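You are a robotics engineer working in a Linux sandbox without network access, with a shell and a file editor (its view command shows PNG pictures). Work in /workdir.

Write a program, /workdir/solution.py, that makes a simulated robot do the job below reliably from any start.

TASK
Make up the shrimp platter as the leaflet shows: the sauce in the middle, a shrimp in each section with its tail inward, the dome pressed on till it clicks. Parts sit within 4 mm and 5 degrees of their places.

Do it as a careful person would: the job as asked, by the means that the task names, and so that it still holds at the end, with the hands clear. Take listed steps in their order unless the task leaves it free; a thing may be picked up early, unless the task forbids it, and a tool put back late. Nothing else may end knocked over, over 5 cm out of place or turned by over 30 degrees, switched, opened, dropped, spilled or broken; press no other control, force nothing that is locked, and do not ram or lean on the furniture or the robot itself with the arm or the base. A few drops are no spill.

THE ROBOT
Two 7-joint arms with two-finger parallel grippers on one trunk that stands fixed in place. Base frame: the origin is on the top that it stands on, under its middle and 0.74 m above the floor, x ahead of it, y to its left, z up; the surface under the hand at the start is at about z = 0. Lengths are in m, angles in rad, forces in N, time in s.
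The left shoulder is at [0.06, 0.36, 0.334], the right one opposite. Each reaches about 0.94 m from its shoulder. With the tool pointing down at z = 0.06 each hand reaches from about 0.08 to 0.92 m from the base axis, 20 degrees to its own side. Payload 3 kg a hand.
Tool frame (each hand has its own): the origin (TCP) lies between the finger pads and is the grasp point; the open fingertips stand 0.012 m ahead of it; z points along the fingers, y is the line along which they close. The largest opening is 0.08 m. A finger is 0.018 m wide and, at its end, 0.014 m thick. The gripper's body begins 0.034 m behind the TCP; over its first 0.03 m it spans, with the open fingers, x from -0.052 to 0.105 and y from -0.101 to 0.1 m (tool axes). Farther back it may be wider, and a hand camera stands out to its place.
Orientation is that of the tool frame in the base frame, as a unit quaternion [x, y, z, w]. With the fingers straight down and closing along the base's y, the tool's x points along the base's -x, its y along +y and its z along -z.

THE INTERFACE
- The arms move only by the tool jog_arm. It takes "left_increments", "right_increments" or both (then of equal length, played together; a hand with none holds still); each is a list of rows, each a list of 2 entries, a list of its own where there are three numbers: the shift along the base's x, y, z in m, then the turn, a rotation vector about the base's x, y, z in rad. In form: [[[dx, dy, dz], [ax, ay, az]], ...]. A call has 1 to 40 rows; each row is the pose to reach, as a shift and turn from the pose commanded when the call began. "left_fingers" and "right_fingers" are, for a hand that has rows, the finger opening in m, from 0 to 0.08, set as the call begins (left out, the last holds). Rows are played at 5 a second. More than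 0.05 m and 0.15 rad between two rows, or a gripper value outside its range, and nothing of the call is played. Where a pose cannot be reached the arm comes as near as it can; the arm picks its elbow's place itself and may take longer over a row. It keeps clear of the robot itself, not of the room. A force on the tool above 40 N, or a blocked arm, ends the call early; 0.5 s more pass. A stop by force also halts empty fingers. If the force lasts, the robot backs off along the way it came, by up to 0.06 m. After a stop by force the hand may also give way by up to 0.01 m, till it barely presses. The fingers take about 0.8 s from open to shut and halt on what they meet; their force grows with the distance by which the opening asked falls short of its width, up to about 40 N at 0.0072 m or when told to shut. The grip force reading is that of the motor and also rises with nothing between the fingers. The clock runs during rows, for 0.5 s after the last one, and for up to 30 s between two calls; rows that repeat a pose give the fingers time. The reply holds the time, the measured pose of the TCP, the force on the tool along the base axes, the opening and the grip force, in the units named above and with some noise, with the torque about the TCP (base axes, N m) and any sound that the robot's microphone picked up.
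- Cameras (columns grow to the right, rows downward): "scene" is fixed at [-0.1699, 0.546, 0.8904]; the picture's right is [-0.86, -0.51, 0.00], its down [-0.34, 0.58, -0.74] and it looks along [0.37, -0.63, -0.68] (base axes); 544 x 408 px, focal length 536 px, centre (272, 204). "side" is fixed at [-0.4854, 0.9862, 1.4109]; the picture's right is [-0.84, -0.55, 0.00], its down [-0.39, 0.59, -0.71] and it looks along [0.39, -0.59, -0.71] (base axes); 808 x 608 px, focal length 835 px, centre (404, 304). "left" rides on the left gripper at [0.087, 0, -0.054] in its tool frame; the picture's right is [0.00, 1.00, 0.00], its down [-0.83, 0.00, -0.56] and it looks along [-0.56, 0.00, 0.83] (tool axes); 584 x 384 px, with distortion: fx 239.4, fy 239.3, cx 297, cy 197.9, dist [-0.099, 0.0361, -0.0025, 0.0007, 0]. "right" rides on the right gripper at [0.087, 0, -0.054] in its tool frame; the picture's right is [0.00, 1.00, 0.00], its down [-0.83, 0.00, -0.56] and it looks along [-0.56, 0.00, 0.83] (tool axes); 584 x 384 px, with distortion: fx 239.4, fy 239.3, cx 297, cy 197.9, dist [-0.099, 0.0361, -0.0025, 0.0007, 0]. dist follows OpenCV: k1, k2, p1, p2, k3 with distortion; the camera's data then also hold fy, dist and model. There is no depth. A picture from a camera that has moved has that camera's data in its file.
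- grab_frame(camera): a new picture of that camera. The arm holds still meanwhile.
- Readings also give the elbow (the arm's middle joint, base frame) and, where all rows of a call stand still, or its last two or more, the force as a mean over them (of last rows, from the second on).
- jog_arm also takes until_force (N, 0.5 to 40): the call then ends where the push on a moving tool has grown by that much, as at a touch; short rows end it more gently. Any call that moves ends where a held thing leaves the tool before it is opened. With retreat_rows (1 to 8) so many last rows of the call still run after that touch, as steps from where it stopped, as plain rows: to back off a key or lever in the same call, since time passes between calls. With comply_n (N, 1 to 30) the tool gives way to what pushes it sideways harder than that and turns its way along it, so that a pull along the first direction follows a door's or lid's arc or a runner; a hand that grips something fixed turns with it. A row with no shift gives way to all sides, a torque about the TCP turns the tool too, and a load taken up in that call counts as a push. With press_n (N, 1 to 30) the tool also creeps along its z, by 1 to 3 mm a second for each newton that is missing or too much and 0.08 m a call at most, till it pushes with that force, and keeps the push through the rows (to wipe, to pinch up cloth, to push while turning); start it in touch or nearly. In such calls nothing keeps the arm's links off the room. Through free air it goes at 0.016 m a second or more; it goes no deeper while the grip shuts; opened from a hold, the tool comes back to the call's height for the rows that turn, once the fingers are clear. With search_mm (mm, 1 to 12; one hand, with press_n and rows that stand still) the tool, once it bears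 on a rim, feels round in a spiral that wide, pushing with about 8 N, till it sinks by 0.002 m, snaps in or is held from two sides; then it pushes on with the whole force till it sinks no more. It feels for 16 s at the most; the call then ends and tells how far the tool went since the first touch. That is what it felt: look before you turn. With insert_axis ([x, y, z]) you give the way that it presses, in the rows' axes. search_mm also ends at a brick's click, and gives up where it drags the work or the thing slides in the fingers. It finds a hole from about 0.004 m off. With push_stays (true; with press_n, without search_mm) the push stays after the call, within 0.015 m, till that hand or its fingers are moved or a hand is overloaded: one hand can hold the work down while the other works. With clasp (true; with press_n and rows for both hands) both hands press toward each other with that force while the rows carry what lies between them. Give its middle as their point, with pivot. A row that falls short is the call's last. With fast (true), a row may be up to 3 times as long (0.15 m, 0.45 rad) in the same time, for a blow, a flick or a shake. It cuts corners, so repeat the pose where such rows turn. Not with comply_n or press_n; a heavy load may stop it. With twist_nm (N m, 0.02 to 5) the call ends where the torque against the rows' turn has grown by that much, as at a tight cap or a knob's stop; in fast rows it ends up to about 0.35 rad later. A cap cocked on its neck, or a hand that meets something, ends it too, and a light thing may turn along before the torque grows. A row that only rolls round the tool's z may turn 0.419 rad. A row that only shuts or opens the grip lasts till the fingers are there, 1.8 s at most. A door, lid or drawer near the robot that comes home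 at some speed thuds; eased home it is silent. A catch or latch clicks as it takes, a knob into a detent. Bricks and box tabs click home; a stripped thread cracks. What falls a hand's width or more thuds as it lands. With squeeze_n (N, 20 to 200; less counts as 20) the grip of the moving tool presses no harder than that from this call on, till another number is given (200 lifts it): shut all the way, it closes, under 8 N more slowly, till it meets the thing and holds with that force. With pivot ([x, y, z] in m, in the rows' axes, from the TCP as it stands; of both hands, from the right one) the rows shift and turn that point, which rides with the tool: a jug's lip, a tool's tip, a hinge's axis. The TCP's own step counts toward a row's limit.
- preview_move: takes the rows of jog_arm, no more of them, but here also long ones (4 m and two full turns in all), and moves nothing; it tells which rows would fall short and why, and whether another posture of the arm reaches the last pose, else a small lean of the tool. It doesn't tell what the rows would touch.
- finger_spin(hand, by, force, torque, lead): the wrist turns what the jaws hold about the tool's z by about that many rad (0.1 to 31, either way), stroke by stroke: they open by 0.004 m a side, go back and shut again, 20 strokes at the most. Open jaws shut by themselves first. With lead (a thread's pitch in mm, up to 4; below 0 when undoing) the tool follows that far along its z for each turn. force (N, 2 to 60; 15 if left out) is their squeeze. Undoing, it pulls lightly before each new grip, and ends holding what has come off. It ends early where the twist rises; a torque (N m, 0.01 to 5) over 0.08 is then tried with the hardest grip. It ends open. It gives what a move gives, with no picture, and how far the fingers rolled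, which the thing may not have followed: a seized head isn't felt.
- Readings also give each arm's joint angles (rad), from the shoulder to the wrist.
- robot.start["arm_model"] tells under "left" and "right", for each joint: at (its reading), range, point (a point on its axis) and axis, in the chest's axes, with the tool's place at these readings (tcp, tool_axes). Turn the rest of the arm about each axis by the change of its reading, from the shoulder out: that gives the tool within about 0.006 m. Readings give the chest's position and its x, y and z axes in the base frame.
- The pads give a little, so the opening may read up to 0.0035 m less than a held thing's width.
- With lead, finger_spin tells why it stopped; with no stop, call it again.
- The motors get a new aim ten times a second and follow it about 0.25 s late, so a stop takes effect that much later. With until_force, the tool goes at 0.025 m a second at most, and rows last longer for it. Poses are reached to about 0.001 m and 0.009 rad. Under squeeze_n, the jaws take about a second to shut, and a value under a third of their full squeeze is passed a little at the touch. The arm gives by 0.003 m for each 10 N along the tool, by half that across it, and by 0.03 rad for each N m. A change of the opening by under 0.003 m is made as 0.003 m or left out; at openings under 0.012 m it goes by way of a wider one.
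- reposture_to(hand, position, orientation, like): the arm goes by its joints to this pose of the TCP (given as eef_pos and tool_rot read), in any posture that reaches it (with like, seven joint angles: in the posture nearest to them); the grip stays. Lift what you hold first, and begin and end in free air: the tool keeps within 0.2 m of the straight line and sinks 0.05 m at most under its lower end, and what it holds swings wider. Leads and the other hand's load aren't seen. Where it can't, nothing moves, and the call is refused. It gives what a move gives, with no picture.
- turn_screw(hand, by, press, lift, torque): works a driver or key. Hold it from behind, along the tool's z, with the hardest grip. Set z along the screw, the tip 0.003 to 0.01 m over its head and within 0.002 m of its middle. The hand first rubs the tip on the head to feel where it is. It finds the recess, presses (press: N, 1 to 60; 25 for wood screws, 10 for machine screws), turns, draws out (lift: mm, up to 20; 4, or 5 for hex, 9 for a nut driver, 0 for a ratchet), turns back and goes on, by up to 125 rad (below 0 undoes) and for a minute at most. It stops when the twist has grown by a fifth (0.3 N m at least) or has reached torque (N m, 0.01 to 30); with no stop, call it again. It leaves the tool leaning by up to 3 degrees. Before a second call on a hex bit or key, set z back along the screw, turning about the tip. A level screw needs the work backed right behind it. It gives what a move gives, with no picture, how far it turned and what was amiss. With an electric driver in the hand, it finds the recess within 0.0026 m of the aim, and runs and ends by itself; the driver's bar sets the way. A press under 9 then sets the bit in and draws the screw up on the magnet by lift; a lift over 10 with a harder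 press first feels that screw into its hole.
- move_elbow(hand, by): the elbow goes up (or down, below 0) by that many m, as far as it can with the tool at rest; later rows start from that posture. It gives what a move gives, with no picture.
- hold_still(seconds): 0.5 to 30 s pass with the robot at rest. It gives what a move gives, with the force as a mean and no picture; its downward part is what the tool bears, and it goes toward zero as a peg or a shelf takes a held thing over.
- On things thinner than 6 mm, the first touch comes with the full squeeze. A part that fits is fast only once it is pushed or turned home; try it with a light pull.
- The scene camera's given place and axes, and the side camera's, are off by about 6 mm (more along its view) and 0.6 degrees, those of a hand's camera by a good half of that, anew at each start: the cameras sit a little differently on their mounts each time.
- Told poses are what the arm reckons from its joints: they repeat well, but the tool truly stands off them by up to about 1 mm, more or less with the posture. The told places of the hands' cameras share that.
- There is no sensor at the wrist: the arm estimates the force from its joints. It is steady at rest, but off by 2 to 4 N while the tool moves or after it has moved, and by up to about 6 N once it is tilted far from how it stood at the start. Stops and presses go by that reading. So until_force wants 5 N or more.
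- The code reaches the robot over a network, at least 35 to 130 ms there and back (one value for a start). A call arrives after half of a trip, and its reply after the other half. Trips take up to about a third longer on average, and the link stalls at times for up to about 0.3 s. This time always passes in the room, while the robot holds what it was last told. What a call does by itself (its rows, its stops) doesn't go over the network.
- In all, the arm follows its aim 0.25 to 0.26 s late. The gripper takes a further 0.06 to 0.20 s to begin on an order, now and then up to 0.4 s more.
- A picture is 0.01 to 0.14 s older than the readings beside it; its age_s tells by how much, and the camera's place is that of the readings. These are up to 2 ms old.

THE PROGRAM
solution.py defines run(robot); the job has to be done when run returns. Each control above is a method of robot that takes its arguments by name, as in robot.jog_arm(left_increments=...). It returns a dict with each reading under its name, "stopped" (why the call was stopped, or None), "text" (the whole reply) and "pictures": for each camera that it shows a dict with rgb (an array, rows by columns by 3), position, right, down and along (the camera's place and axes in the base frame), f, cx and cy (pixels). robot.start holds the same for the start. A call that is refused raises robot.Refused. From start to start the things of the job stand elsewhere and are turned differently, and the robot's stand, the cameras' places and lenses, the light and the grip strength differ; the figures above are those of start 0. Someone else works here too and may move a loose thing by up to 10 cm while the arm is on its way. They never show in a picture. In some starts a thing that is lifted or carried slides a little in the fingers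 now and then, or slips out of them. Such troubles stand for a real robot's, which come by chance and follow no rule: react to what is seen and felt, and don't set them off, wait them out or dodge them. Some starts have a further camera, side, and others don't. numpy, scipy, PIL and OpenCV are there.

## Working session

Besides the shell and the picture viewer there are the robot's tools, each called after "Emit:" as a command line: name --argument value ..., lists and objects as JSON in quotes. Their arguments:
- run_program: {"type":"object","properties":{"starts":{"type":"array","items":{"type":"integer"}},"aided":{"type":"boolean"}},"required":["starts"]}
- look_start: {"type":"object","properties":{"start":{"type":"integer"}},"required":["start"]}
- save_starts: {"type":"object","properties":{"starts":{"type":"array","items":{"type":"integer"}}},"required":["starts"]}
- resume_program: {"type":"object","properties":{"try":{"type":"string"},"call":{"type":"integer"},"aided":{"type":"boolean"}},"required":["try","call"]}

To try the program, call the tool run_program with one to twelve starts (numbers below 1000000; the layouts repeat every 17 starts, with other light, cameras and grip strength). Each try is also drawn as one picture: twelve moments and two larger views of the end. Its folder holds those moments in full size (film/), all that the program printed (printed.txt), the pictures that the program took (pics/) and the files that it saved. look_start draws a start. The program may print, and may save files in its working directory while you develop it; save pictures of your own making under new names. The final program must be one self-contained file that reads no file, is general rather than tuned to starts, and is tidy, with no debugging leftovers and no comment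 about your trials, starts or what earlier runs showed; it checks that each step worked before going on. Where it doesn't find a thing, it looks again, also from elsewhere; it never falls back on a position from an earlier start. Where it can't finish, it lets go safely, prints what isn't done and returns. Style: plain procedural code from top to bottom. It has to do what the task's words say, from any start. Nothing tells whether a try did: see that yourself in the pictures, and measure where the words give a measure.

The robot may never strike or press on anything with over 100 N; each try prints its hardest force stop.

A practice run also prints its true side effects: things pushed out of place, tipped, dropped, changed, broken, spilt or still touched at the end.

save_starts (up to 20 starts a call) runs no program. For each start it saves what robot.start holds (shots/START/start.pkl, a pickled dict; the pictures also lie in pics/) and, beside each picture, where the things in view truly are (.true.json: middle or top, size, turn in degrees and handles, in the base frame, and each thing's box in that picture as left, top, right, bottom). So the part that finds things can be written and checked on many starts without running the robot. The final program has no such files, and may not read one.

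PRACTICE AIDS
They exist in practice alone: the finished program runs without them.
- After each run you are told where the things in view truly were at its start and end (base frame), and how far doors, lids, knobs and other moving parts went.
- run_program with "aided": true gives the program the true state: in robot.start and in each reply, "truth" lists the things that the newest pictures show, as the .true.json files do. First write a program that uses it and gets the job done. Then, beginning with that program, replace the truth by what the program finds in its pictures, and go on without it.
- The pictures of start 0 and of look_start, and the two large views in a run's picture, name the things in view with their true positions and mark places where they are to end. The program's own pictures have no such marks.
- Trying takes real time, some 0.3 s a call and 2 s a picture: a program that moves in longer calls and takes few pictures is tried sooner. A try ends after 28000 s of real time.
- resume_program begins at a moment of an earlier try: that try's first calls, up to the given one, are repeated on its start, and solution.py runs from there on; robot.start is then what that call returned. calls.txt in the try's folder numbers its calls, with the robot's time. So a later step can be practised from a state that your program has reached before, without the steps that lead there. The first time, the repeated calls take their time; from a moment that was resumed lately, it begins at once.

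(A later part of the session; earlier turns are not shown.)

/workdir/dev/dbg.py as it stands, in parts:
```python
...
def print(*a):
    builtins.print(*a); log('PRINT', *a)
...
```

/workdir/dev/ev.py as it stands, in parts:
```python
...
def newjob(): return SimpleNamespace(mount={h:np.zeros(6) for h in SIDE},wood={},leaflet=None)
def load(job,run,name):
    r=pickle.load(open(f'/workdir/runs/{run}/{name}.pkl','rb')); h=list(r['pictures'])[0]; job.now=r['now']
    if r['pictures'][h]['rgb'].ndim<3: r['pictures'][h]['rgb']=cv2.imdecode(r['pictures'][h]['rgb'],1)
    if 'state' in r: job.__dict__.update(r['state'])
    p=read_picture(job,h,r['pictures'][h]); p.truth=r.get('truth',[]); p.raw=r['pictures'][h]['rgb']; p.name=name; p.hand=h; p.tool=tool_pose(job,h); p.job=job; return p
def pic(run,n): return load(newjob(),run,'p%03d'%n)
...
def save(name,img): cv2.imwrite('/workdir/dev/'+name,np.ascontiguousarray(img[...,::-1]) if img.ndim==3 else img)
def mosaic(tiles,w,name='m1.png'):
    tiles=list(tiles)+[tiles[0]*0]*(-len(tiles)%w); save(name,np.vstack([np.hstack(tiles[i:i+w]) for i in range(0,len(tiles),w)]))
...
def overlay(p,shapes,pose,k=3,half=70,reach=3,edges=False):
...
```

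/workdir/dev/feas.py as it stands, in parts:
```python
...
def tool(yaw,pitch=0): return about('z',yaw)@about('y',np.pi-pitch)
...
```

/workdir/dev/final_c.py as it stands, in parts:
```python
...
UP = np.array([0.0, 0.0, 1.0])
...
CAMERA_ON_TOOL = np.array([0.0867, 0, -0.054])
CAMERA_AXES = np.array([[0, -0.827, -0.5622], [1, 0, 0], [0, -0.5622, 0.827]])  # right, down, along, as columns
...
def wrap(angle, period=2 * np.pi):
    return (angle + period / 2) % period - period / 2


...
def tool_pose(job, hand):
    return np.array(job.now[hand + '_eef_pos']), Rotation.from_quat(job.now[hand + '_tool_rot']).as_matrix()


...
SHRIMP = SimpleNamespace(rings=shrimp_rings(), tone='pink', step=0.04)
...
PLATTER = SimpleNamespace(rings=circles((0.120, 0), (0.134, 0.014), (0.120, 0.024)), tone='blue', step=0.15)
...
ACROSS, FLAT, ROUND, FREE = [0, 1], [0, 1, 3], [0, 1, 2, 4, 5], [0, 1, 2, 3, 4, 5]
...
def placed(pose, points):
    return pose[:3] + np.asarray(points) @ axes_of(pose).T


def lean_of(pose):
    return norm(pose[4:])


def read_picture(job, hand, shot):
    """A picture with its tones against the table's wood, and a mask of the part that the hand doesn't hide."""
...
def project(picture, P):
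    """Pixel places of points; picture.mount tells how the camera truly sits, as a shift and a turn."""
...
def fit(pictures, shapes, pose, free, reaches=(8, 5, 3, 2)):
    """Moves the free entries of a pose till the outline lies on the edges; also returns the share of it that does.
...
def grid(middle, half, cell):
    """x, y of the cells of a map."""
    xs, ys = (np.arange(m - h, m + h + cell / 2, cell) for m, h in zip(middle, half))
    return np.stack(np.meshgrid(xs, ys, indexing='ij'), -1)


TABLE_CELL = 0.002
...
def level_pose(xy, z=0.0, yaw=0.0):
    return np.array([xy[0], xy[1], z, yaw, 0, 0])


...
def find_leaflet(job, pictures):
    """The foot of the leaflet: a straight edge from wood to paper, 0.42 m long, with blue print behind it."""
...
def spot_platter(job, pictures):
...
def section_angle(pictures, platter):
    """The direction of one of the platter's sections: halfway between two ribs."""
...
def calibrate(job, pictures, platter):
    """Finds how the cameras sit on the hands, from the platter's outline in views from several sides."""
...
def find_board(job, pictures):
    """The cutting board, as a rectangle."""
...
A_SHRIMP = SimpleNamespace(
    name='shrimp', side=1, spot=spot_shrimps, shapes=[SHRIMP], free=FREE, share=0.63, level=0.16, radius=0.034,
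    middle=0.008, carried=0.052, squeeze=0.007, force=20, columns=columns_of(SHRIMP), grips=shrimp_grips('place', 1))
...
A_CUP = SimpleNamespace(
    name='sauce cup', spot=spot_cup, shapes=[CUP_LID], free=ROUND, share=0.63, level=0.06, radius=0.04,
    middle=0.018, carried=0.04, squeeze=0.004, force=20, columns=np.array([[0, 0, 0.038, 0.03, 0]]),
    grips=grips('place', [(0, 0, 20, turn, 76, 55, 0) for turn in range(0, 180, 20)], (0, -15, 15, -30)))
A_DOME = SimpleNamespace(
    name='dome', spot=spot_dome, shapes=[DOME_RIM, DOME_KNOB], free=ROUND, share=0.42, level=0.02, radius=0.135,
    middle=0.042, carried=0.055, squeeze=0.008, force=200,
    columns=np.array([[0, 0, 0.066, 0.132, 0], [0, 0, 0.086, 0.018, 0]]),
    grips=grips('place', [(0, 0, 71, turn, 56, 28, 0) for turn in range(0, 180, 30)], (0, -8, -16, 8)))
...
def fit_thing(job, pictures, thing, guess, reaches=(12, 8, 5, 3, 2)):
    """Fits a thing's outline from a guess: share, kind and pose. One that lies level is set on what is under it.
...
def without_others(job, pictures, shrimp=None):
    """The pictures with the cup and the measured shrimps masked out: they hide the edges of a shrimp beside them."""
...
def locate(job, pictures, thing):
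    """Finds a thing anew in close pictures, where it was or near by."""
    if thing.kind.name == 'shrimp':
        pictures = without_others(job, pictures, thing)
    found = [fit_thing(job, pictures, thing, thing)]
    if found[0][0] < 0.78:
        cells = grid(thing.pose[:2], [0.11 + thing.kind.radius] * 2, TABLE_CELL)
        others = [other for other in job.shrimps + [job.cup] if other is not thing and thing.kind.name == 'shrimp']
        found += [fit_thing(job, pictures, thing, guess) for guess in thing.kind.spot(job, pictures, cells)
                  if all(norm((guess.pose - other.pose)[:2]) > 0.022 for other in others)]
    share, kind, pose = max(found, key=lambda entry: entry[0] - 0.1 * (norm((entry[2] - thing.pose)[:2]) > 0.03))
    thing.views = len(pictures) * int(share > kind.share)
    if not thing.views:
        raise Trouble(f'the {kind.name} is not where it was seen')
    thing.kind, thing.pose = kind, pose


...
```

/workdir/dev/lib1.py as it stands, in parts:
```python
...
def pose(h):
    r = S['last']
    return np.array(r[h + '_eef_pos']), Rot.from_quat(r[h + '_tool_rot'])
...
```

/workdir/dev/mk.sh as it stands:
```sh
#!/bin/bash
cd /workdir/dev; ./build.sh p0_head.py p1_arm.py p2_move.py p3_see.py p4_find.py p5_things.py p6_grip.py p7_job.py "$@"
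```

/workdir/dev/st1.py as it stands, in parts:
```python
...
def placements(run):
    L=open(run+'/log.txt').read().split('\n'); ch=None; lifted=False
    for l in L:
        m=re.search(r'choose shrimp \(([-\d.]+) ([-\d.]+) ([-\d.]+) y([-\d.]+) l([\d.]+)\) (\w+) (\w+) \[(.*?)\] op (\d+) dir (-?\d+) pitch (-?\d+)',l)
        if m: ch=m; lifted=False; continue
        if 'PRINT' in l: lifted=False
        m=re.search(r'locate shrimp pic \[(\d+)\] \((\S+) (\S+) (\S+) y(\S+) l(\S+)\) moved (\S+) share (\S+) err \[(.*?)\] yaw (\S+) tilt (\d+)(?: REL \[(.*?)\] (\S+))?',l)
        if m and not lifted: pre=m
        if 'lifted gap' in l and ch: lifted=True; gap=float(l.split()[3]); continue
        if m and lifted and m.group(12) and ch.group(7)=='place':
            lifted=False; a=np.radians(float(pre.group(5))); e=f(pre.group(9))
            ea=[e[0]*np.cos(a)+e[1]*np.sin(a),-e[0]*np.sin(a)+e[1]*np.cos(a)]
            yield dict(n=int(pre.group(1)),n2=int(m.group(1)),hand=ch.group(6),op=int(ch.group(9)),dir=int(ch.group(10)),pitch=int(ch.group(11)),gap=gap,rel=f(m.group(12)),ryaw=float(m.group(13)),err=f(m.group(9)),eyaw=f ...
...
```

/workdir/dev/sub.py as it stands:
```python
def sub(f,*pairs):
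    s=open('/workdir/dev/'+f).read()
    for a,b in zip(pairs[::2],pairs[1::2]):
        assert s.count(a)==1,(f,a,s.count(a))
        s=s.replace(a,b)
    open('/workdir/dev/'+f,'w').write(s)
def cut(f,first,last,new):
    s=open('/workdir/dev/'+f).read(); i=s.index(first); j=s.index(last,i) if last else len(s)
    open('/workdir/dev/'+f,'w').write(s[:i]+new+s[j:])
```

View /tmp/v919.png

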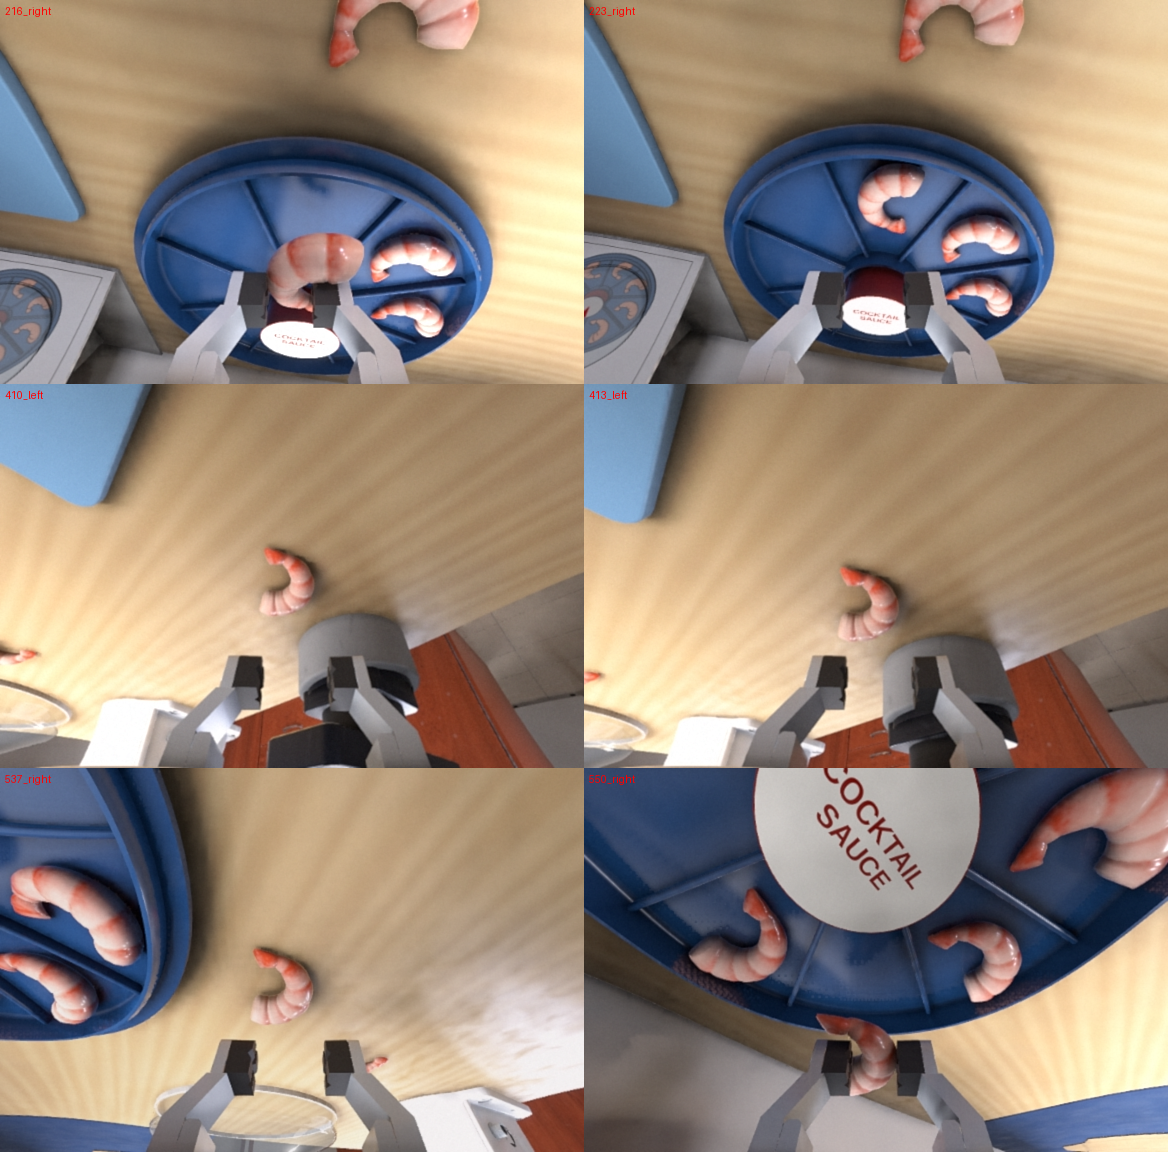

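View /workdir/runs/061_start919/pics/233_left.png

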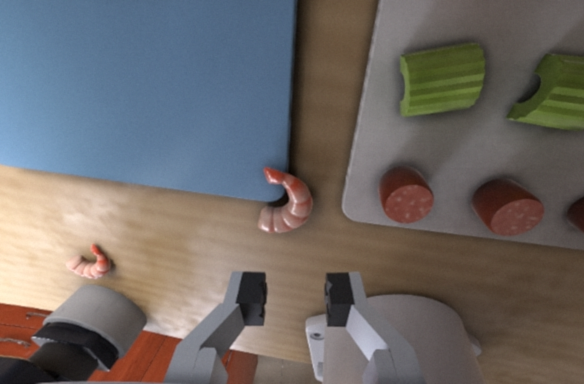

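```bash
cd /workdir/dev; cat ev.py | head -80; cat dbg.py | head -120
```

```text
import pickle,glob,os,time,sys
exec(''.join(open('/workdir/dev/'+f).read() for f in ('p0_head.py','p1_arm.py','p2_move.py','p3_see.py','p4_find.py','p5_things.py','p6_grip.py','p7_job.py')))
np.set_printoptions(precision=1,suppress=True,linewidth=200)
RUNS=['010_start1','010_start7','010_start16','010_start9','010_start12','010_start6','014_start114','014_start107','014_start2','014_start109']
def newjob(): return SimpleNamespace(mount={h:np.zeros(6) for h in SIDE},wood={},leaflet=None)
def load(job,run,name):
    r=pickle.load(open(f'/workdir/runs/{run}/{name}.pkl','rb')); h=list(r['pictures'])[0]; job.now=r['now']
    if r['pictures'][h]['rgb'].ndim<3: r['pictures'][h]['rgb']=cv2.imdecode(r['pictures'][h]['rgb'],1)
    if 'state' in r: job.__dict__.update(r['state'])
    p=read_picture(job,h,r['pictures'][h]); p.truth=r.get('truth',[]); p.raw=r['pictures'][h]['rgb']; p.name=name; p.hand=h; p.tool=tool_pose(job,h); p.job=job; return p
def pic(run,n): return load(newjob(),run,'p%03d'%n)
def names(run,pre): return sorted(os.path.basename(f)[:-4] for f in glob.glob(f'/workdir/runs/{run}/{pre}.pkl'))
def setup(run):
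    job=newjob(); S=[load(job,run,n) for n in 'sl1 sl0 sl2 sr1 sr0 sr2'.split()]
    T=pickle.load(open(f'/workdir/runs/{run}/truth.pkl','rb')); job.g=lambda n:[o for o in T if n in o['name']]
    job.leaflet,job.platter,m=pickle.load(open(f'/workdir/dev/cache_{run}.pkl','rb'))
    for h in SIDE: job.mount[h][:]=m[h]
    return job,S
def save(name,img): cv2.imwrite('/workdir/dev/'+name,np.ascontiguousarray(img[...,::-1]) if img.ndim==3 else img)
def mosaic(tiles,w,name='m1.png'):
    tiles=list(tiles)+[tiles[0]*0]*(-len(tiles)%w); save(name,np.vstack([np.hstack(tiles[i:i+w]) for i in range(0,len(tiles),w)]))
def true_pose(p,name='cooked',near=None):
    near=p.tool[0] if near is None else near
    o=min([o for o in p.truth if name in o['name']],key=lambda o:norm(np.subtract(o['centre'],near)[:2]))
    return level_pose(o['centre'],o['centre'][2]-o['size'][2]/2,np.radians(o['yaw']))
def overlay(p,shapes,pose,k=3,half=70,reach=3,edges=False):
    im=cv2.resize(p.raw,None,fx=k,fy=k,interpolation=cv2.INTER_CUBIC)
    for sh in shapes:
        pts,uv,n=outline(p,sh,pose)
        for u in uv: cv2.circle(im,tuple(((u+.5)*k).astype(int).tolist()),1,(0,255,0),-1)
        if edges:
            e=find_edges(p,sh,pose,reach)
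            for u in e[1][e[3]]: cv2.circle(im,tuple(((u+.5)*k).astype(int).tolist()),1,(255,255,0),-1)
    if half is None: return im
    c=(project(p,pose[:3]+0.01*UP)*k).astype(int); im=np.pad(im,((half*k,)*2,(half*k,)*2,(0,0)))
    return im[c[1]:c[1]+2*half*k,c[0]:c[0]+2*half*k]
def gaps(hand,q,oq):
    P=ball_places(hand, q); out=[]
    for nm,B in (('mast',STAND_BALLS[5:21]),('brk',STAND_BALLS[:5]),('arm',arm_balls(OTHER[hand],oq))):
        G=cdist(P,B[:,:3])-B[:,3]-BALLS[:,3,None]; G[LINK_OF_BALL<2]=9; i,j=np.unravel_index(G.argmin(),G.shape)
        out.append('%s %.0f (L%d b%d %s)'%(nm,G.min()*1000,LINK_OF_BALL[i],i,(P[i]*100).round().astype(int)))
    return ' '.join(out)
def gaps(hand,q,oq):
    P=ball_places(hand,q); out=[]
    b=np.hypot(P[:,0]-.06,abs(P[:,1])-.36)-.1; f=np.where(P[:,2]>.145,np.hypot(np.maximum(b,0),P[:,2]-.145),b)-BALLS[:,3]
    O=arm_balls(OTHER[hand],oq)-[0,0,0,.03]
    for nm,G in [(nm,(cdist(P,B[:,:3])-B[:,3]-BALLS[:,3,None]).min(1)) for nm,B in (('mast',STAND_BALLS[5:21]),('brk',STAND_BALLS[:5]),('col',STAND_BALLS[21:]),('sh',O[:3]),('arm',O[3:]))]+[('foot',f)]:
        a,h=G[(LINK_OF_BALL>=2)&(LINK_OF_BALL<6)].min()*1000,G[LINK_OF_BALL==6].min()*1000
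        out.append('%s %s/%s'%(nm,'%.0f'%a if a<70 else '-','%.0f'%h if h<70 else '-') if min(a,h)<70 else '')
    return ' '.join(out)


# ======== development logging only
import pickle, time, traceback, builtins
ROUNDS = 9
LOG = open('log.txt', 'w'); NPIC = [0]; JOB = [None]; NCALL = [0]
np.set_printoptions(precision=1, suppress=True, linewidth=200)
def log(*a):
    builtins.print('[%d]' % NCALL[0], *a, file=LOG, flush=True)
def print(*a):
    builtins.print(*a); log('PRINT', *a)
def true_of(job, thing):
    T = [o for o in job.truth if {'shrimp': 'cooked', 'sauce cup': 'cocktail', 'dome': 'dome'}[thing.kind.name] in o['name']]
    if not T: return ''
    o = min(T, key=lambda o: norm(o['centre'] - middle(thing)))
    return 'err %s yaw %.1f tilt %d' % ((middle(thing) - o['centre']) * 1000, wrap(np.degrees(thing.pose[3]) - o['yaw'], 360) if thing.kind is A_SHRIMP else 0, o['tilt'])
def show(pose): return '(%.4f %.4f %.4f y%.1f l%.1f)' % (*pose[:3], np.degrees(wrap(pose[3])), np.degrees(lean_of(pose)))
_command = command
def command(job, control, **a):
    JOB[0] = job; NCALL[0] += 1
    try: r = _command(job, control, **a)
    except job.robot.Refused as e:
        NCALL[0] -= 1; log('  REFUSED', control, str(e)[:110], np.array(a.get('like', []))); raise
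    if 'like' in a and abs(joints(job, a['hand']) - a['like']).max() > 0.1: log('  DEVIATES', np.array(a['like']), joints(job, a['hand']))
    snd = r.get('heard', ''); st = r['stopped'] or ''
    if (st and 'as much as was asked' not in st) or snd or (st and a.get('until_force') != 5): log('  STOP', control, st[:80], repr(snd), {k: v for k, v in a.items() if 'increments' not in k and k not in ('position', 'orientation', 'like')})
    if 'press_n' in a: log(' press z', [round(r[h + '_eef_pos'][2] * 1000, 1) for h in SIDE], [r[h + '_force'] for h in SIDE])
    return r
_read = read_picture
def read_picture(job, hand, shot):
    p = _read(job, hand, shot); p.n = NPIC[0]; NPIC[0] += 1; return p
def take_picture(job, hand):
    command(job, 'hold_still', seconds=0.5); NCALL[0] += 1
    r = job.robot.grab_frame(camera=hand); job.truth = r.get('truth', [])
    r['now'] = {k: v for k, v in job.now.items() if k not in ('pictures', 'truth', 'arm_model')}
    shot = r['pictures'][hand]; raw = shot['rgb']; shot['rgb'] = cv2.imencode('.png', raw)[1]
    r['state'] = {k: getattr(job, k, None) for k in ('mount', 'wood', 'platter', 'leaflet', 'board')}; r['held'] = job.held and (job.held.inside, job.held.thing.kind.name, job.held.thing.kind is AN_UPTURNED_SHRIMP)
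    pickle.dump(r, open('p%03d.pkl' % NPIC[0], 'wb')); shot['rgb'] = raw
    return read_picture(job, hand, shot)
_fit = fit; LAST = [0]
def fit(pictures, shapes, pose, free, reaches=(8, 5, 3, 2)):
    r = _fit(pictures, shapes, pose, free, reaches); LAST[:] = r[1], r[0]; return r
_ft = fit_thing; BEST = [0]
def fit_thing(*a):
    r = _ft(*a); BEST[0] = max(BEST[0], r[0]); return r
_locate = locate
def locate(job, pictures, thing):
    b = thing.pose; BEST[0] = 0
    try: _locate(job, pictures, thing)
    finally:
        rel = ''
        if off_centre(job, thing) < 0.13:
            s = min(sections(job), key=lambda s: norm(s[:2] - thing.pose[:2])) if thing.kind is A_SHRIMP else job.platter
            rel = 'REL %s %.1f' % ((middle(thing) - s[:3])[:2] @ about('z', s[3])[:2, :2] * 1000, np.degrees(wrap(thing.pose[3] - s[3])) * (thing.kind is A_SHRIMP))
        log(' locate', thing.kind.name + 'UP' * (thing.kind is AN_UPTURNED_SHRIMP), 'pic', [p.n for p in pictures], show(thing.pose), 'moved %.1f share %.2f' % (norm(b[:3] - thing.pose[:3]) * 1000, BEST[0]), true_of(job, thing) if len(pictures) == 1 else '', rel)
_lp = locate_platter
def locate_platter(job, pictures):
    b = job.platter
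    try: _lp(job, pictures)
    finally: log(' platter pic', [p.n for p in pictures], show(job.platter), (job.platter - b)[:2] * 1000, 'share %.2f' % LAST[0])
_fh = follow_hold
def follow_hold(job, picture=None):
    _fh(job); b = job.held.thing.pose; t = job.held.thing
    if picture is not None:
        m = middle(t); pre = true_of(job, t); _fh(job, picture); R = tool_pose(job, job.held.hand)[1]
        seen = SimpleNamespace(kind=t.kind, pose=t.pose); d = shift_of(t.kind, seen.pose, b)
        log(' in hand pic', picture.n, t.kind.name, 'shift %.1f' % (d * 1000), 'APPLIED' * int(d > 0.0025), 'lean %.1f share %.2f' % (np.degrees(lean_of(seen.pose)), LAST[0]), 'gap %.1f' % (job.now[job.held.hand + '_finger_gap'] * 1000), '| before', pre, '| seen', true_of(job, seen))
_cg = choose_grip
def choose_grip(job, thing, onward, tried):
    t = time.process_time(); hand, g, q = _cg(job, thing, onward, tried); p, R, c = grip_place(job, thing, g)
    log('choose', thing.kind.name, show(thing.pose), hand, g.use + (' %.0f,%.0f' % tuple(1000 * (about('z', thing.pose[3]) @ g.way)[:2]) if g.use == 'drag' else ''), g.point * 1000, 'op %.0f dir %.0f pitch %.0f follow %.2f cost %.1f rise %.1f t %.1f' % (g.opening * 1000, np.degrees(np.arctan2(g.axes[1, 1], g.axes[0, 1])), np.degrees(g.pitch), g.follow, c, 1000 * (p - tool_for(thing.pose, g)[0])[2], time.process_time() - t), q)
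    return hand, g, q
_fd = feel_down
def feel_down(job, hand, p, R):
    s = _fd(job, hand, p, R); log(' feel %.1f' % (s * 1000), (tool_pose(job, hand)[0] - p) @ R * 1000, 'z %.1f' % (tool_pose(job, hand)[0][2] * 1000), 'F', np.array(job.now[hand + '_force'])); return s
_sl = slide
def slide(job, hand, p, R, *a, **k):
    s = _sl(job, hand, p, R, *a, **k)
    if s > 0.005 and not job.now['stopped']: log('  SHORT %.1f' % (s * 1000), [l[:200] for l in job.now['text'].split('\n') if ': [' not in l and len(l) > 40])
    return s
_sf = set_fingers
def set_fingers(job, hand, o, **k):
    g = _sf(job, hand, o, **k); log(' fingers %.1f -> %.1f  %.0f N' % (o * 1000, g * 1000, job.now[hand + '_gripper_force'])); return g
_lw = level_way
def level_way(job, *a):
    r = _lw(job, *a)
    if job.held and (r[0] > 1): log('  way cost %.1f' % r[0], len(r[1] or []))
    return r
_ir = in_reach
def in_reach(job, hand, p, R):
    NCALL[0] += 1; ok = _ir(job, hand, p, R)
    if not ok: log(' NOT IN REACH', job.robot.preview_move(**rows_to(job, hand, p, R, 0.01))['text'][:300]); NCALL[0] += 1
    return ok
_sv = find_the_rest
def find_the_rest(job, pictures):
    log('survey'); _sv(job, pictures)
    log(' found', len(job.shrimps), 'upturned', sum(s.kind is not A_SHRIMP for s in job.shrimps), 'platter', show(job.platter), 'board', job.board.middle * 1000, job.board.half * 2000, 'mount', job.mount['left'] * 1000, job.mount['right'] * 1000)
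_nudge = nudge
def nudge(job, hand, up):
    r = _nudge(job, hand, up)
    if up < 0 or up > 0.0006: log(' nudge %.1f z %.1f F' % (up * 1000, r[hand + '_eef_pos'][2] * 1000), r[hand + '_force'], r.get('heard', ''))
    return r
_ps = put_shrimp
def put_shrimp(job, shrimp):
    try: return _ps(job, shrimp)
    except OutOfReach: log(' OUT OF REACH', show(shrimp.pose)); raise
_cp = check_platter
def check_platter(job, pictures):
    _cp(job, pictures); out = []
    for t in job.shrimps:
        if t.views > 1 and t.kind is A_SHRIMP and off_centre(job, t) < 0.13:
            s = min(sections(job), key=lambda s: norm(s[:2] - t.pose[:2]))
            out.append('%.1f/%.1f%s' % (norm((middle(t) - s[:3])[:2]) * 1000, np.degrees(wrap(t.pose[3] - s[3])), '' if shrimp_is_in(job, t) else '!'))
    log(' CHECK', *out)
def verdict(job):
    T = job.truth; P = [o for o in T if 'blue shrimp' in o['name']]
    if not P: return
    c = np.array(P[0]['centre']); out = []
    for o in T:
        d = np.array(o['centre']) - c
```

```bash
cd /workdir/dev; ls ../runs | grep 766; W=200 ./lg $(ls ../runs | grep 766 | tail -1) 0 2000 "PRINT\|share 0.[0-5]" | head -30
```

```text
059_start766
[52] locate sauce cup pic [11] (0.452 -0.024 0.006 y0.0) moved 0.0 share 0.00 err [90. 37. -2.] yaw 0.0 
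[52] PRINT the sauce cup is not where it was seen
[119] IH 25 sauce cup shift 0.0 lean 0.7 share 0.55 gap 55.2 | before err [-0.3 0.4 -0.5] yaw 0.0 tilt 1 | seen err [-0.3 0.4 -0.5] yaw 0.0 tilt 1
[257] LS [41] (0.222 -0.236 0.005 y177.0 l16.8) moved 0.0 share 0.28 err [0.5 1.2 0.4] yaw 2.0 tilt 15 
[257] PRINT the shrimp is not where it was seen
[310] LS [53] (0.222 -0.236 0.005 y176.9 l18.0) moved 0.0 share 0.43 err [ 0.9 1.1 -0.4] yaw 1.9 tilt 15 
[310] PRINT the shrimp is not where it was seen
[476] PP [78] (0.537 0.190 0.000 y1.7) [0. 0.] share 0.54
[506] PP [82] (0.537 0.190 0.000 y1.7) [0. 0.] share 0.51
[639] PRINT The shrimp platter is made up and its dome has clicked home.
[639] PRINT VERDICT cup 0.0 z25 1.0/-2/0 0.4/1/0 1.6/-2/0 1.8/2/0 1.3/0/0 0.6/-1/0 0.8/-2/0 0.4/-1/0 dome 0.0 z56
[639] PRINT calls 639 pics 99 time 1031 cpu 149
```

```bash
cd /workdir/dev; cat > t766.py <<'E'
from ev import *
tiles=[]
for n in (41,53):
    p=pic('059_start766',n); job=p.job
    job.cup=SimpleNamespace(kind=A_CUP,pose=level_pose(job.platter,0.007)); job.dome=SimpleNamespace(kind=A_DOME,pose=level_pose((.284,.488))); job.shrimps=[]
    o=min([o for o in p.truth if 'cooked' in o['name']],key=lambda o:norm(np.subtract(o['centre'],[.22,-.239,0])[:2])); print({k:o[k] for k in o if k not in('box',)})
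    best=None
    for d in np.radians(np.arange(0,360,30)):
        g=np.array([.222,-.236,.005,np.radians(177),.28*np.cos(d),.28*np.sin(d)])
        for reaches in ((12,8,5,3,2),(4,3,2)):
            po,sh=fit([p],[SHRIMP],g,FREE,reaches)
            print(n,int(np.degrees(d)),reaches[0],np.round(po[:3]*1000,1),np.round(np.degrees(po[3:]),0),round(sh,2))
            if best is None or sh>best[0]: best=sh,po
    tiles.append(overlay(p,[SHRIMP],best[1],k=4,half=50,edges=True))
    c=project(p,best[1][:3]+0.01*UP).astype(int)
    t=np.clip(p.pink[c[1]-50:c[1]+50,c[0]-50:c[0]+50]*600+100,0,255).astype(np.uint8)
    tiles.append(cv2.cvtColor(cv2.resize(t,None,fx=4,fy=4),cv2.COLOR_GRAY2RGB))
mosaic(tiles,2)
E
python3 t766.py | awk 'NR%3==1'
```

```text
{'name': 'cooked shrimp', 'centre': [0.22, -0.239, 0.013], 'size': [0.056, 0.036, 0.016], 'yaw': 175.0, 'tilt': 15, 'foot_top_z': [-0.004, 0.029]}
41 29 12 [ 210.6 -236.9  -18.8] [188.   1.   0.] 0.83
41 59 4 [ 221.3 -237.     1.9] [176.   8. -12.] 0.9
41 119 12 [ 212.6 -237.3  -15.2] [187.  -0.  -2.] 0.79
41 150 4 [ 222.2 -237.3    3.5] [176.   7. -13.] 0.89
41 210 12 [ 221.7 -237.1    2.5] [176.   7. -13.] 0.89
41 239 4 [ 221.8 -237.2    2.8] [176.   7. -13.] 0.89
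41 300 12 [ 221.2 -237.     1.6] [176.   8. -12.] 0.9
41 330 4 [ 221.4 -237.     2. ] [176.   8. -12.] 0.9
53 0 4 [ 221.1 -237.4    2.7] [176.   7. -13.] 0.88
53 59 12 [ 210.1 -235.8  -12.9] [186.   3.  -5.] 0.91
53 90 4 [ 221.6 -237.5    3.4] [176.   7. -13.] 0.87
53 150 12 [ 221.2 -237.4    2.8] [176.   7. -13.] 0.88
53 180 4 [ 222.2 -237.7    4.2] [175.   7. -13.] 0.88
53 239 12 [ 221.1 -237.3    2.5] [176.   7. -13.] 0.88
53 270 4 [ 221.3 -237.4    3. ] [176.   7. -13.] 0.89
53 330 12 [ 210.7 -236.   -12.1] [186.   4.  -6.] 0.85
```

View /workdir/dev/m1.png

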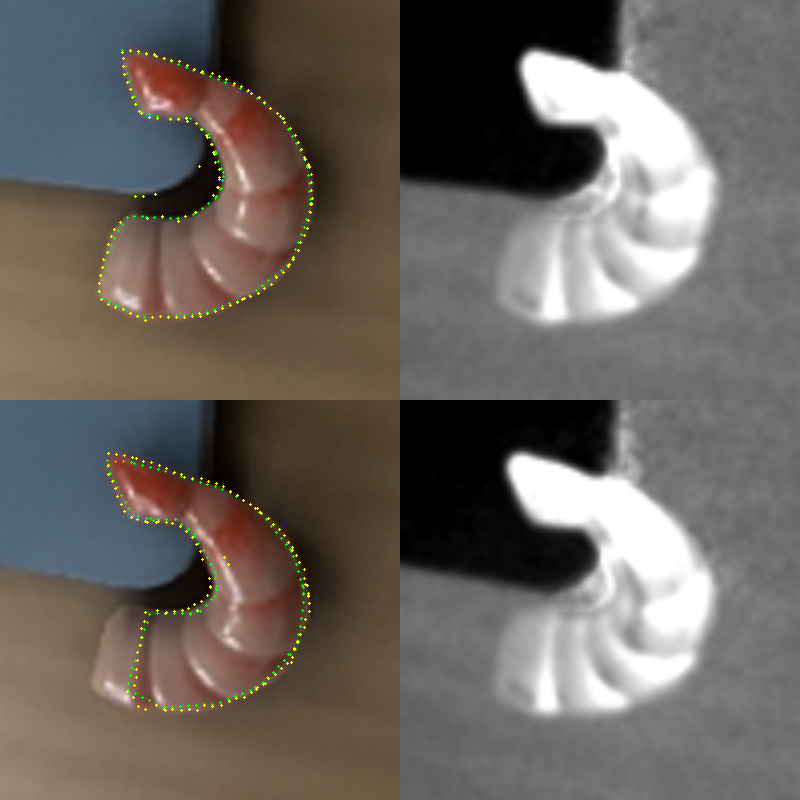

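```bash
cd /workdir/dev; cat > t919.py <<'E'
from ev import *
import json
def png(job,run,name,gap):
    d=json.load(open(f'/workdir/runs/{run}/pics/{name}.json')); h=name.split('_')[1]
    A=np.array([d['right'],d['down'],d['along']]).T; R=A@CAMERA_AXES.T; U,_,V=np.linalg.svd(R); R=U@V
    job.now={h+'_eef_pos':np.array(d['position'])-R@CAMERA_ON_TOOL,h+'_tool_rot':Rotation.from_matrix(R).as_quat(),h+'_finger_gap':gap}
    d['rgb']=cv2.imread(f'/workdir/runs/{run}/pics/{name}.png')[...,::-1].copy()
    p=read_picture(job,h,d); p.raw=d['rgb']; p.tool=tool_pose(job,h); return p
if __name__=='__main__':
  run='061_start919'; job=newjob(); job.held=None
  W=[png(job,run,n,.08) for n in '007_left 011_left 016_left 024_right 027_right 032_right'.split()]
  C=[png(job,run,n,.08) for n in '037_right 041_right 050_left 053_left 057_left'.split()]
  job.leaflet=find_leaflet(job,W); job.platter=spot_platter(job,W); job.board=find_board(job,W); job.platter=calibrate(job,W+C,job.platter)
  job.platter[3]=section_angle(C,job.platter); print(job.platter*1000)
  job.cup=SimpleNamespace(kind=A_CUP,pose=level_pose(job.platter,0.007)); job.dome=SimpleNamespace(kind=A_DOME,pose=level_pose((.284,.488))); job.shrimps=[]
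  tiles=[]
  for n,g in (('233_left',np.array([.2215,-.237,.004,np.radians(177),.12,-.25])),('410_left',level_pose((.101,-.021),0,np.radians(129))),('413_left',level_pose((.101,-.021),0,np.radians(129)))):
    p=png(job,run,n,.03); t=SimpleNamespace(kind=A_SHRIMP,pose=g,views=1)
    for reaches in ((12,8,5,3,2),(5,3,2)):
        sh,k,po=fit_thing(job,[p],t,t,reaches); print(n,reaches[0],np.round(po[:3]*1000,1),np.round(np.degrees(po[3:]),0),round(sh,2))
        tiles.append(overlay(p,[SHRIMP],po,k=3,half=50,edges=True))
  mosaic(tiles,2)
  p=png(job,run,'550_right',.02); print(fit([p],[PLATTER],job.platter,ACROSS,(5,3,2))); save('m2.png',overlay(p,[PLATTER],job.platter,k=2,half=None,edges=True))
E
python3 t919.py
```

```text
[537.1 189.3   0.   30.5   0.    0. ]
233_left 12 [ 206.3 -236.7  -17.5] [187.   2.  -2.] 0.0
233_left 5 [ 218.1 -237.3    1.3] [176.   8. -12.] 0.9
410_left 12 [ 99.7 -20.5   0. ] [128.   0.   0.] 0.99
410_left 5 [ 99.7 -20.5   0. ] [128.   0.   0.] 0.99
413_left 12 [ 90.7 -12.3 -12.1] [139.   4.   8.] 0.0
413_left 5 [ 99.6 -20.5   0. ] [128.   0.   0.] 0.97
(array([0.5, 0.2, 0. , 0. , 0. , 0. ]), np.float64(0.45660377358490567))
```

View /workdir/dev/m1.png

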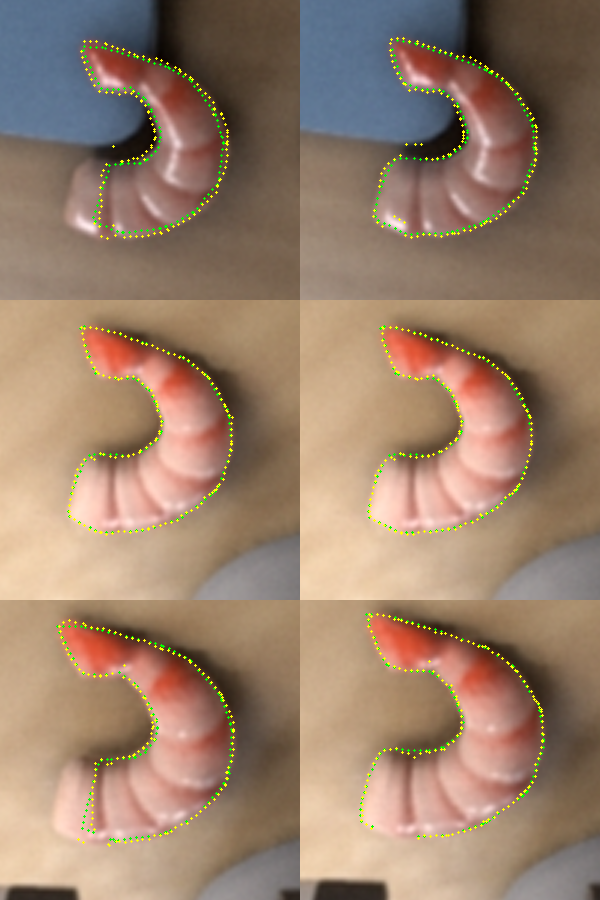

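View /workdir/dev/m2.png

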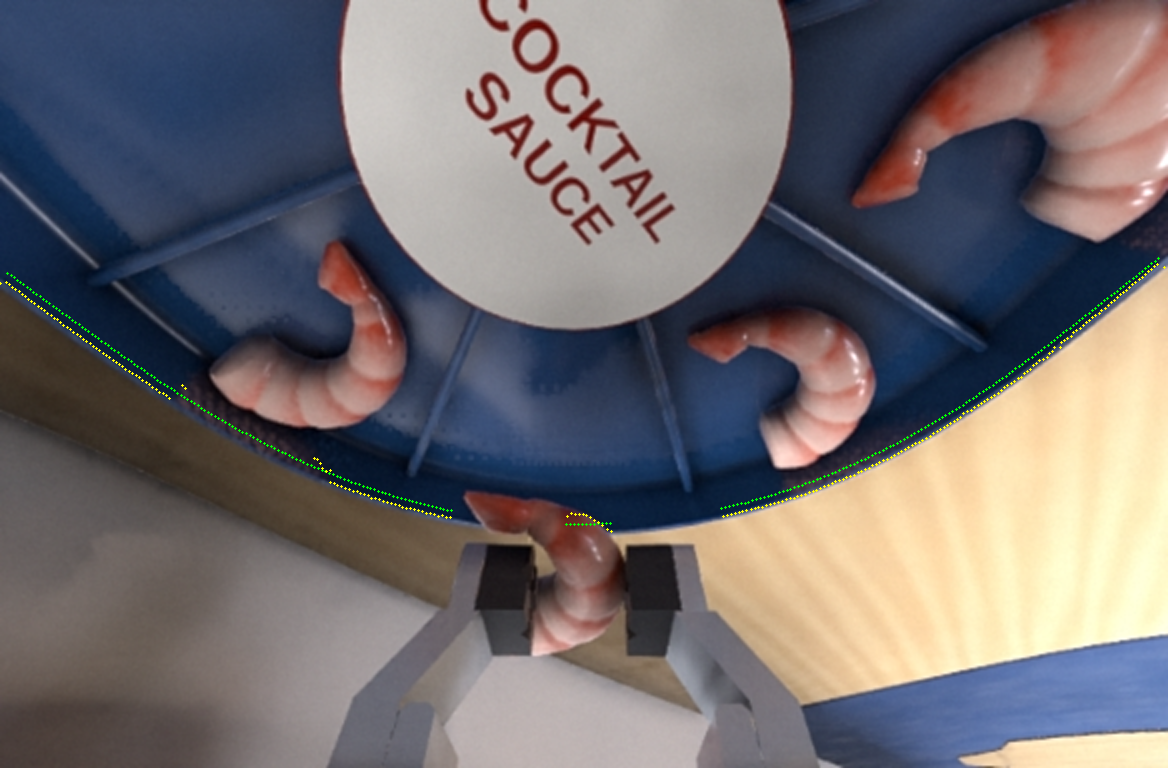

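```bash
cd /workdir/dev; cat > t919b.py <<'E'
from t919 import *
run='061_start919'; job=newjob(); job.held=None
W=[png(job,run,n,.08) for n in '007_left 011_left 016_left 024_right 027_right 032_right'.split()]
job.leaflet=find_leaflet(job,W)
for names_ in ('037_right 041_right 050_left 053_left 057_left','419_left 422_left 426_left 434_right 437_right 441_right 445_right 449_right 457_left 460_left 463_left'):
    C=[png(job,run,n,.08) for n in names_.split()]
    job.platter=spot_platter(job,W); job.platter=calibrate(job,(W if len(C)<6 else [])+C,job.platter)
    print(job.platter*1000,job.mount['right']*1000)
    p=png(job,run,'550_right',.02)
    for r in ((5,3,2),(8,5,3,2)):
        po,sh=fit([p],[PLATTER],job.platter,ACROSS,r); print((po-job.platter)[:2]*1000,sh)
E
python3 t919b.py; cd ../runs; cat 05[5-9]_*/log.txt | grep " platter pic \[[0-9]*\] " | python3 -c "
import sys,re,numpy as np
S=[];D=[]
for l in sys.stdin:
    S.append(float(l.split()[-1]))
S=np.array(S); print(len(S),np.percentile(S,[0,.1,.5,1,2,5,10,50]))
"; grep -l "platter is not where" 05[5-9]_*/printed.txt 06*/printed.txt; grep -c "shrimp is not where" 05[5-9]_*/printed.txt | grep -v ":0"
```

```text
[537.1 189.3   0.    0.    0.    0. ] [ 0.5 -1.1 -2.3  2.6  6.2 -2.4]
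[5.5 6.5] 0.42641509433962266
[5.6 6.4] 0.41132075471698115
[537.1 189.3   0.    0.    0.    0. ] [ 0.5 -1.  -2.   3.3  6.2 -4.1]
[5.5 5.7] 0.4356060606060606
[5.6 5.8] 0.44528301886792454
802 [0.44    0.44801 0.5101  0.5301  0.5402  0.6     0.67    0.89   ]
061_start919/printed.txt
056_start601/printed.txt:1
057_start711/printed.txt:1
058_start716/printed.txt:1
059_start755/printed.txt:1
059_start760/printed.txt:1
059_start766/printed.txt:2
```

```bash
cd /workdir/dev; nproc; cat > t_loc.py <<'E'
from ev import *
import re,multiprocessing as mp
cv2.setNumThreads(1)
def one(a):
    run,n=a
    try: p=pic(run,n)
    except Exception as e: return None
    job=p.job; T=[o for o in p.truth if 'cooked' in o['name']]
    if not T or job.platter is None or job.board is None: return None
    aim=p.tool[0]+0.055*p.tool[1][:,2]
    o=min(T,key=lambda o:norm(np.subtract(o['centre'],aim)[:2]))
    if o['tilt']>3 or norm(np.subtract(o['centre'],aim))>0.05: return None
    rng=np.random.default_rng(n)
    true=level_pose(o['centre'],o['centre'][2]-0.008,np.radians(o['yaw']))
    g=true+np.r_[rng.normal(0,.0012,2),0,rng.normal(0,.035),0,0]
    job.cup=SimpleNamespace(kind=A_CUP,pose=level_pose(job.platter,0.007)); job.dome=SimpleNamespace(kind=A_DOME,pose=level_pose((.3,1.5))); job.shrimps=[]
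    t=SimpleNamespace(kind=A_SHRIMP,pose=g,views=1); out=[]
    for reaches in ((12,8,5,3,2),(5,3,2)):
        sh,k,po=fit_thing(job,without_others(job,[p],t),t,t,reaches)
        out+=[sh,1000*norm((placed(po,.008*UP)-o['centre'])[:2]),abs(np.degrees(wrap(po[3]-true[3]))),np.degrees(lean_of(po))]
    return (run,n,*out)
if __name__=='__main__':
    A=[]
    for d in sorted(glob.glob('/workdir/runs/05[7-9]_*')):
        for l in open(d+'/log.txt'):
            m=re.search(r' locate shrimp pic \[(\d+)\]',l)
            if m: A.append((os.path.basename(d),int(m[1])))
    print(len(A))
    with mp.Pool(min(8,os.cpu_count())) as P: R=[r for r in P.map(one,A,8) if r]
    pickle.dump(R,open('t_loc.pkl','wb'))
    X=np.array([r[2:] for r in R]); w,s=X[:,:4],X[:,4:]; b=np.where((s[:,:1]>w[:,:1]),s,w); f=np.where((w[:,:1]<.78)&(s[:,:1]>w[:,:1]),s,w)
    for nm,Y in (('wide',w),('short',s),('best',b),('fallback',f)):
        ok=Y[:,0]>.63; print(nm,len(Y),'miss',(~ok).sum(),'<.78',(Y[:,0]<.78).sum(),'mm',np.percentile(Y[ok,1],[50,95,99,100]).round(2).tolist(),'deg',np.percentile(Y[ok,2],[50,95,99,100]).round(1).tolist(),'leaning',(Y[ok,3]>0).sum())
E
OMP_NUM_THREADS=1 OPENBLAS_NUM_THREADS=1 timeout 550 python3 t_loc.py
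```

```text
2
1177
wide 1057 miss 3 <.78 19 mm [0.74, 2.0, 2.73, 4.48] deg [0.4, 1.1, 1.8, 3.5] leaning 2
short 1057 miss 0 <.78 18 mm [0.74, 1.95, 2.7, 4.54] deg [0.4, 1.2, 1.8, 3.0] leaning 1
best 1057 miss 0 <.78 15 mm [0.75, 1.96, 2.7, 4.48] deg [0.4, 1.2, 1.8, 3.0] leaning 1
fallback 1057 miss 0 <.78 15 mm [0.74, 1.99, 2.73, 4.48] deg [0.4, 1.1, 1.8, 3.5] leaning 2
```

```bash
cd /workdir/dev; cat > fix16.py <<'E'
from sub import *
sub('p5_things.py',
'''    """Finds a thing anew in close pictures, where it was or near by."""
    if thing.kind.name == 'shrimp':
        pictures = without_others(job, pictures, thing)
    found = [fit_thing(job, pictures, thing, thing)]
    if found[0][0] < 0.78:
        cells = grid(thing.pose[:2], [0.11 + thing.kind.radius] * 2, TABLE_CELL)
        others = [other for other in job.shrimps + [job.cup] if other is not thing and thing.kind.name == 'shrimp']
''',
'''    """Finds a thing anew in close pictures, where it was or near by.

    A shrimp is also fitted within a short reach, since a wide one may take a crease for its edge.
    """
    found, others = [], []
    if thing.kind.name == 'shrimp':
        pictures = without_others(job, pictures, thing)
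        others = [other for other in job.shrimps + [job.cup] if other is not thing]
        found.append(fit_thing(job, pictures, thing, thing, (5, 3, 2)))
    found.append(fit_thing(job, pictures, thing, thing))
    if max(entry[0] for entry in found) < 0.78:
        cells = grid(thing.pose[:2], [0.11 + thing.kind.radius] * 2, TABLE_CELL)
''')
E
python3 fix16.py; awk 'length>120' p?_*.py; ./mk.sh; cp ../solution.py final_d.py; diff final_c.py final_d.py; python3 -c "import ast;ast.parse(open('/workdir/solution.py').read())"
```

```text
956c956,960
<     """Finds a thing anew in close pictures, where it was or near by."""
---
>     """Finds a thing anew in close pictures, where it was or near by.
> 
>     A shrimp is also fitted within a short reach, since a wide one may take a crease for its edge.
>     """
>     found, others = [], []
959,960c963,966
<     found = [fit_thing(job, pictures, thing, thing)]
<     if found[0][0] < 0.78:
---
>         others = [other for other in job.shrimps + [job.cup] if other is not thing]
>         found.append(fit_thing(job, pictures, thing, thing, (5, 3, 2)))
>     found.append(fit_thing(job, pictures, thing, thing))
>     if max(entry[0] for entry in found) < 0.78:
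962d967
<         others = [other for other in job.shrimps + [job.cup] if other is not thing and thing.kind.name == 'shrimp']
```

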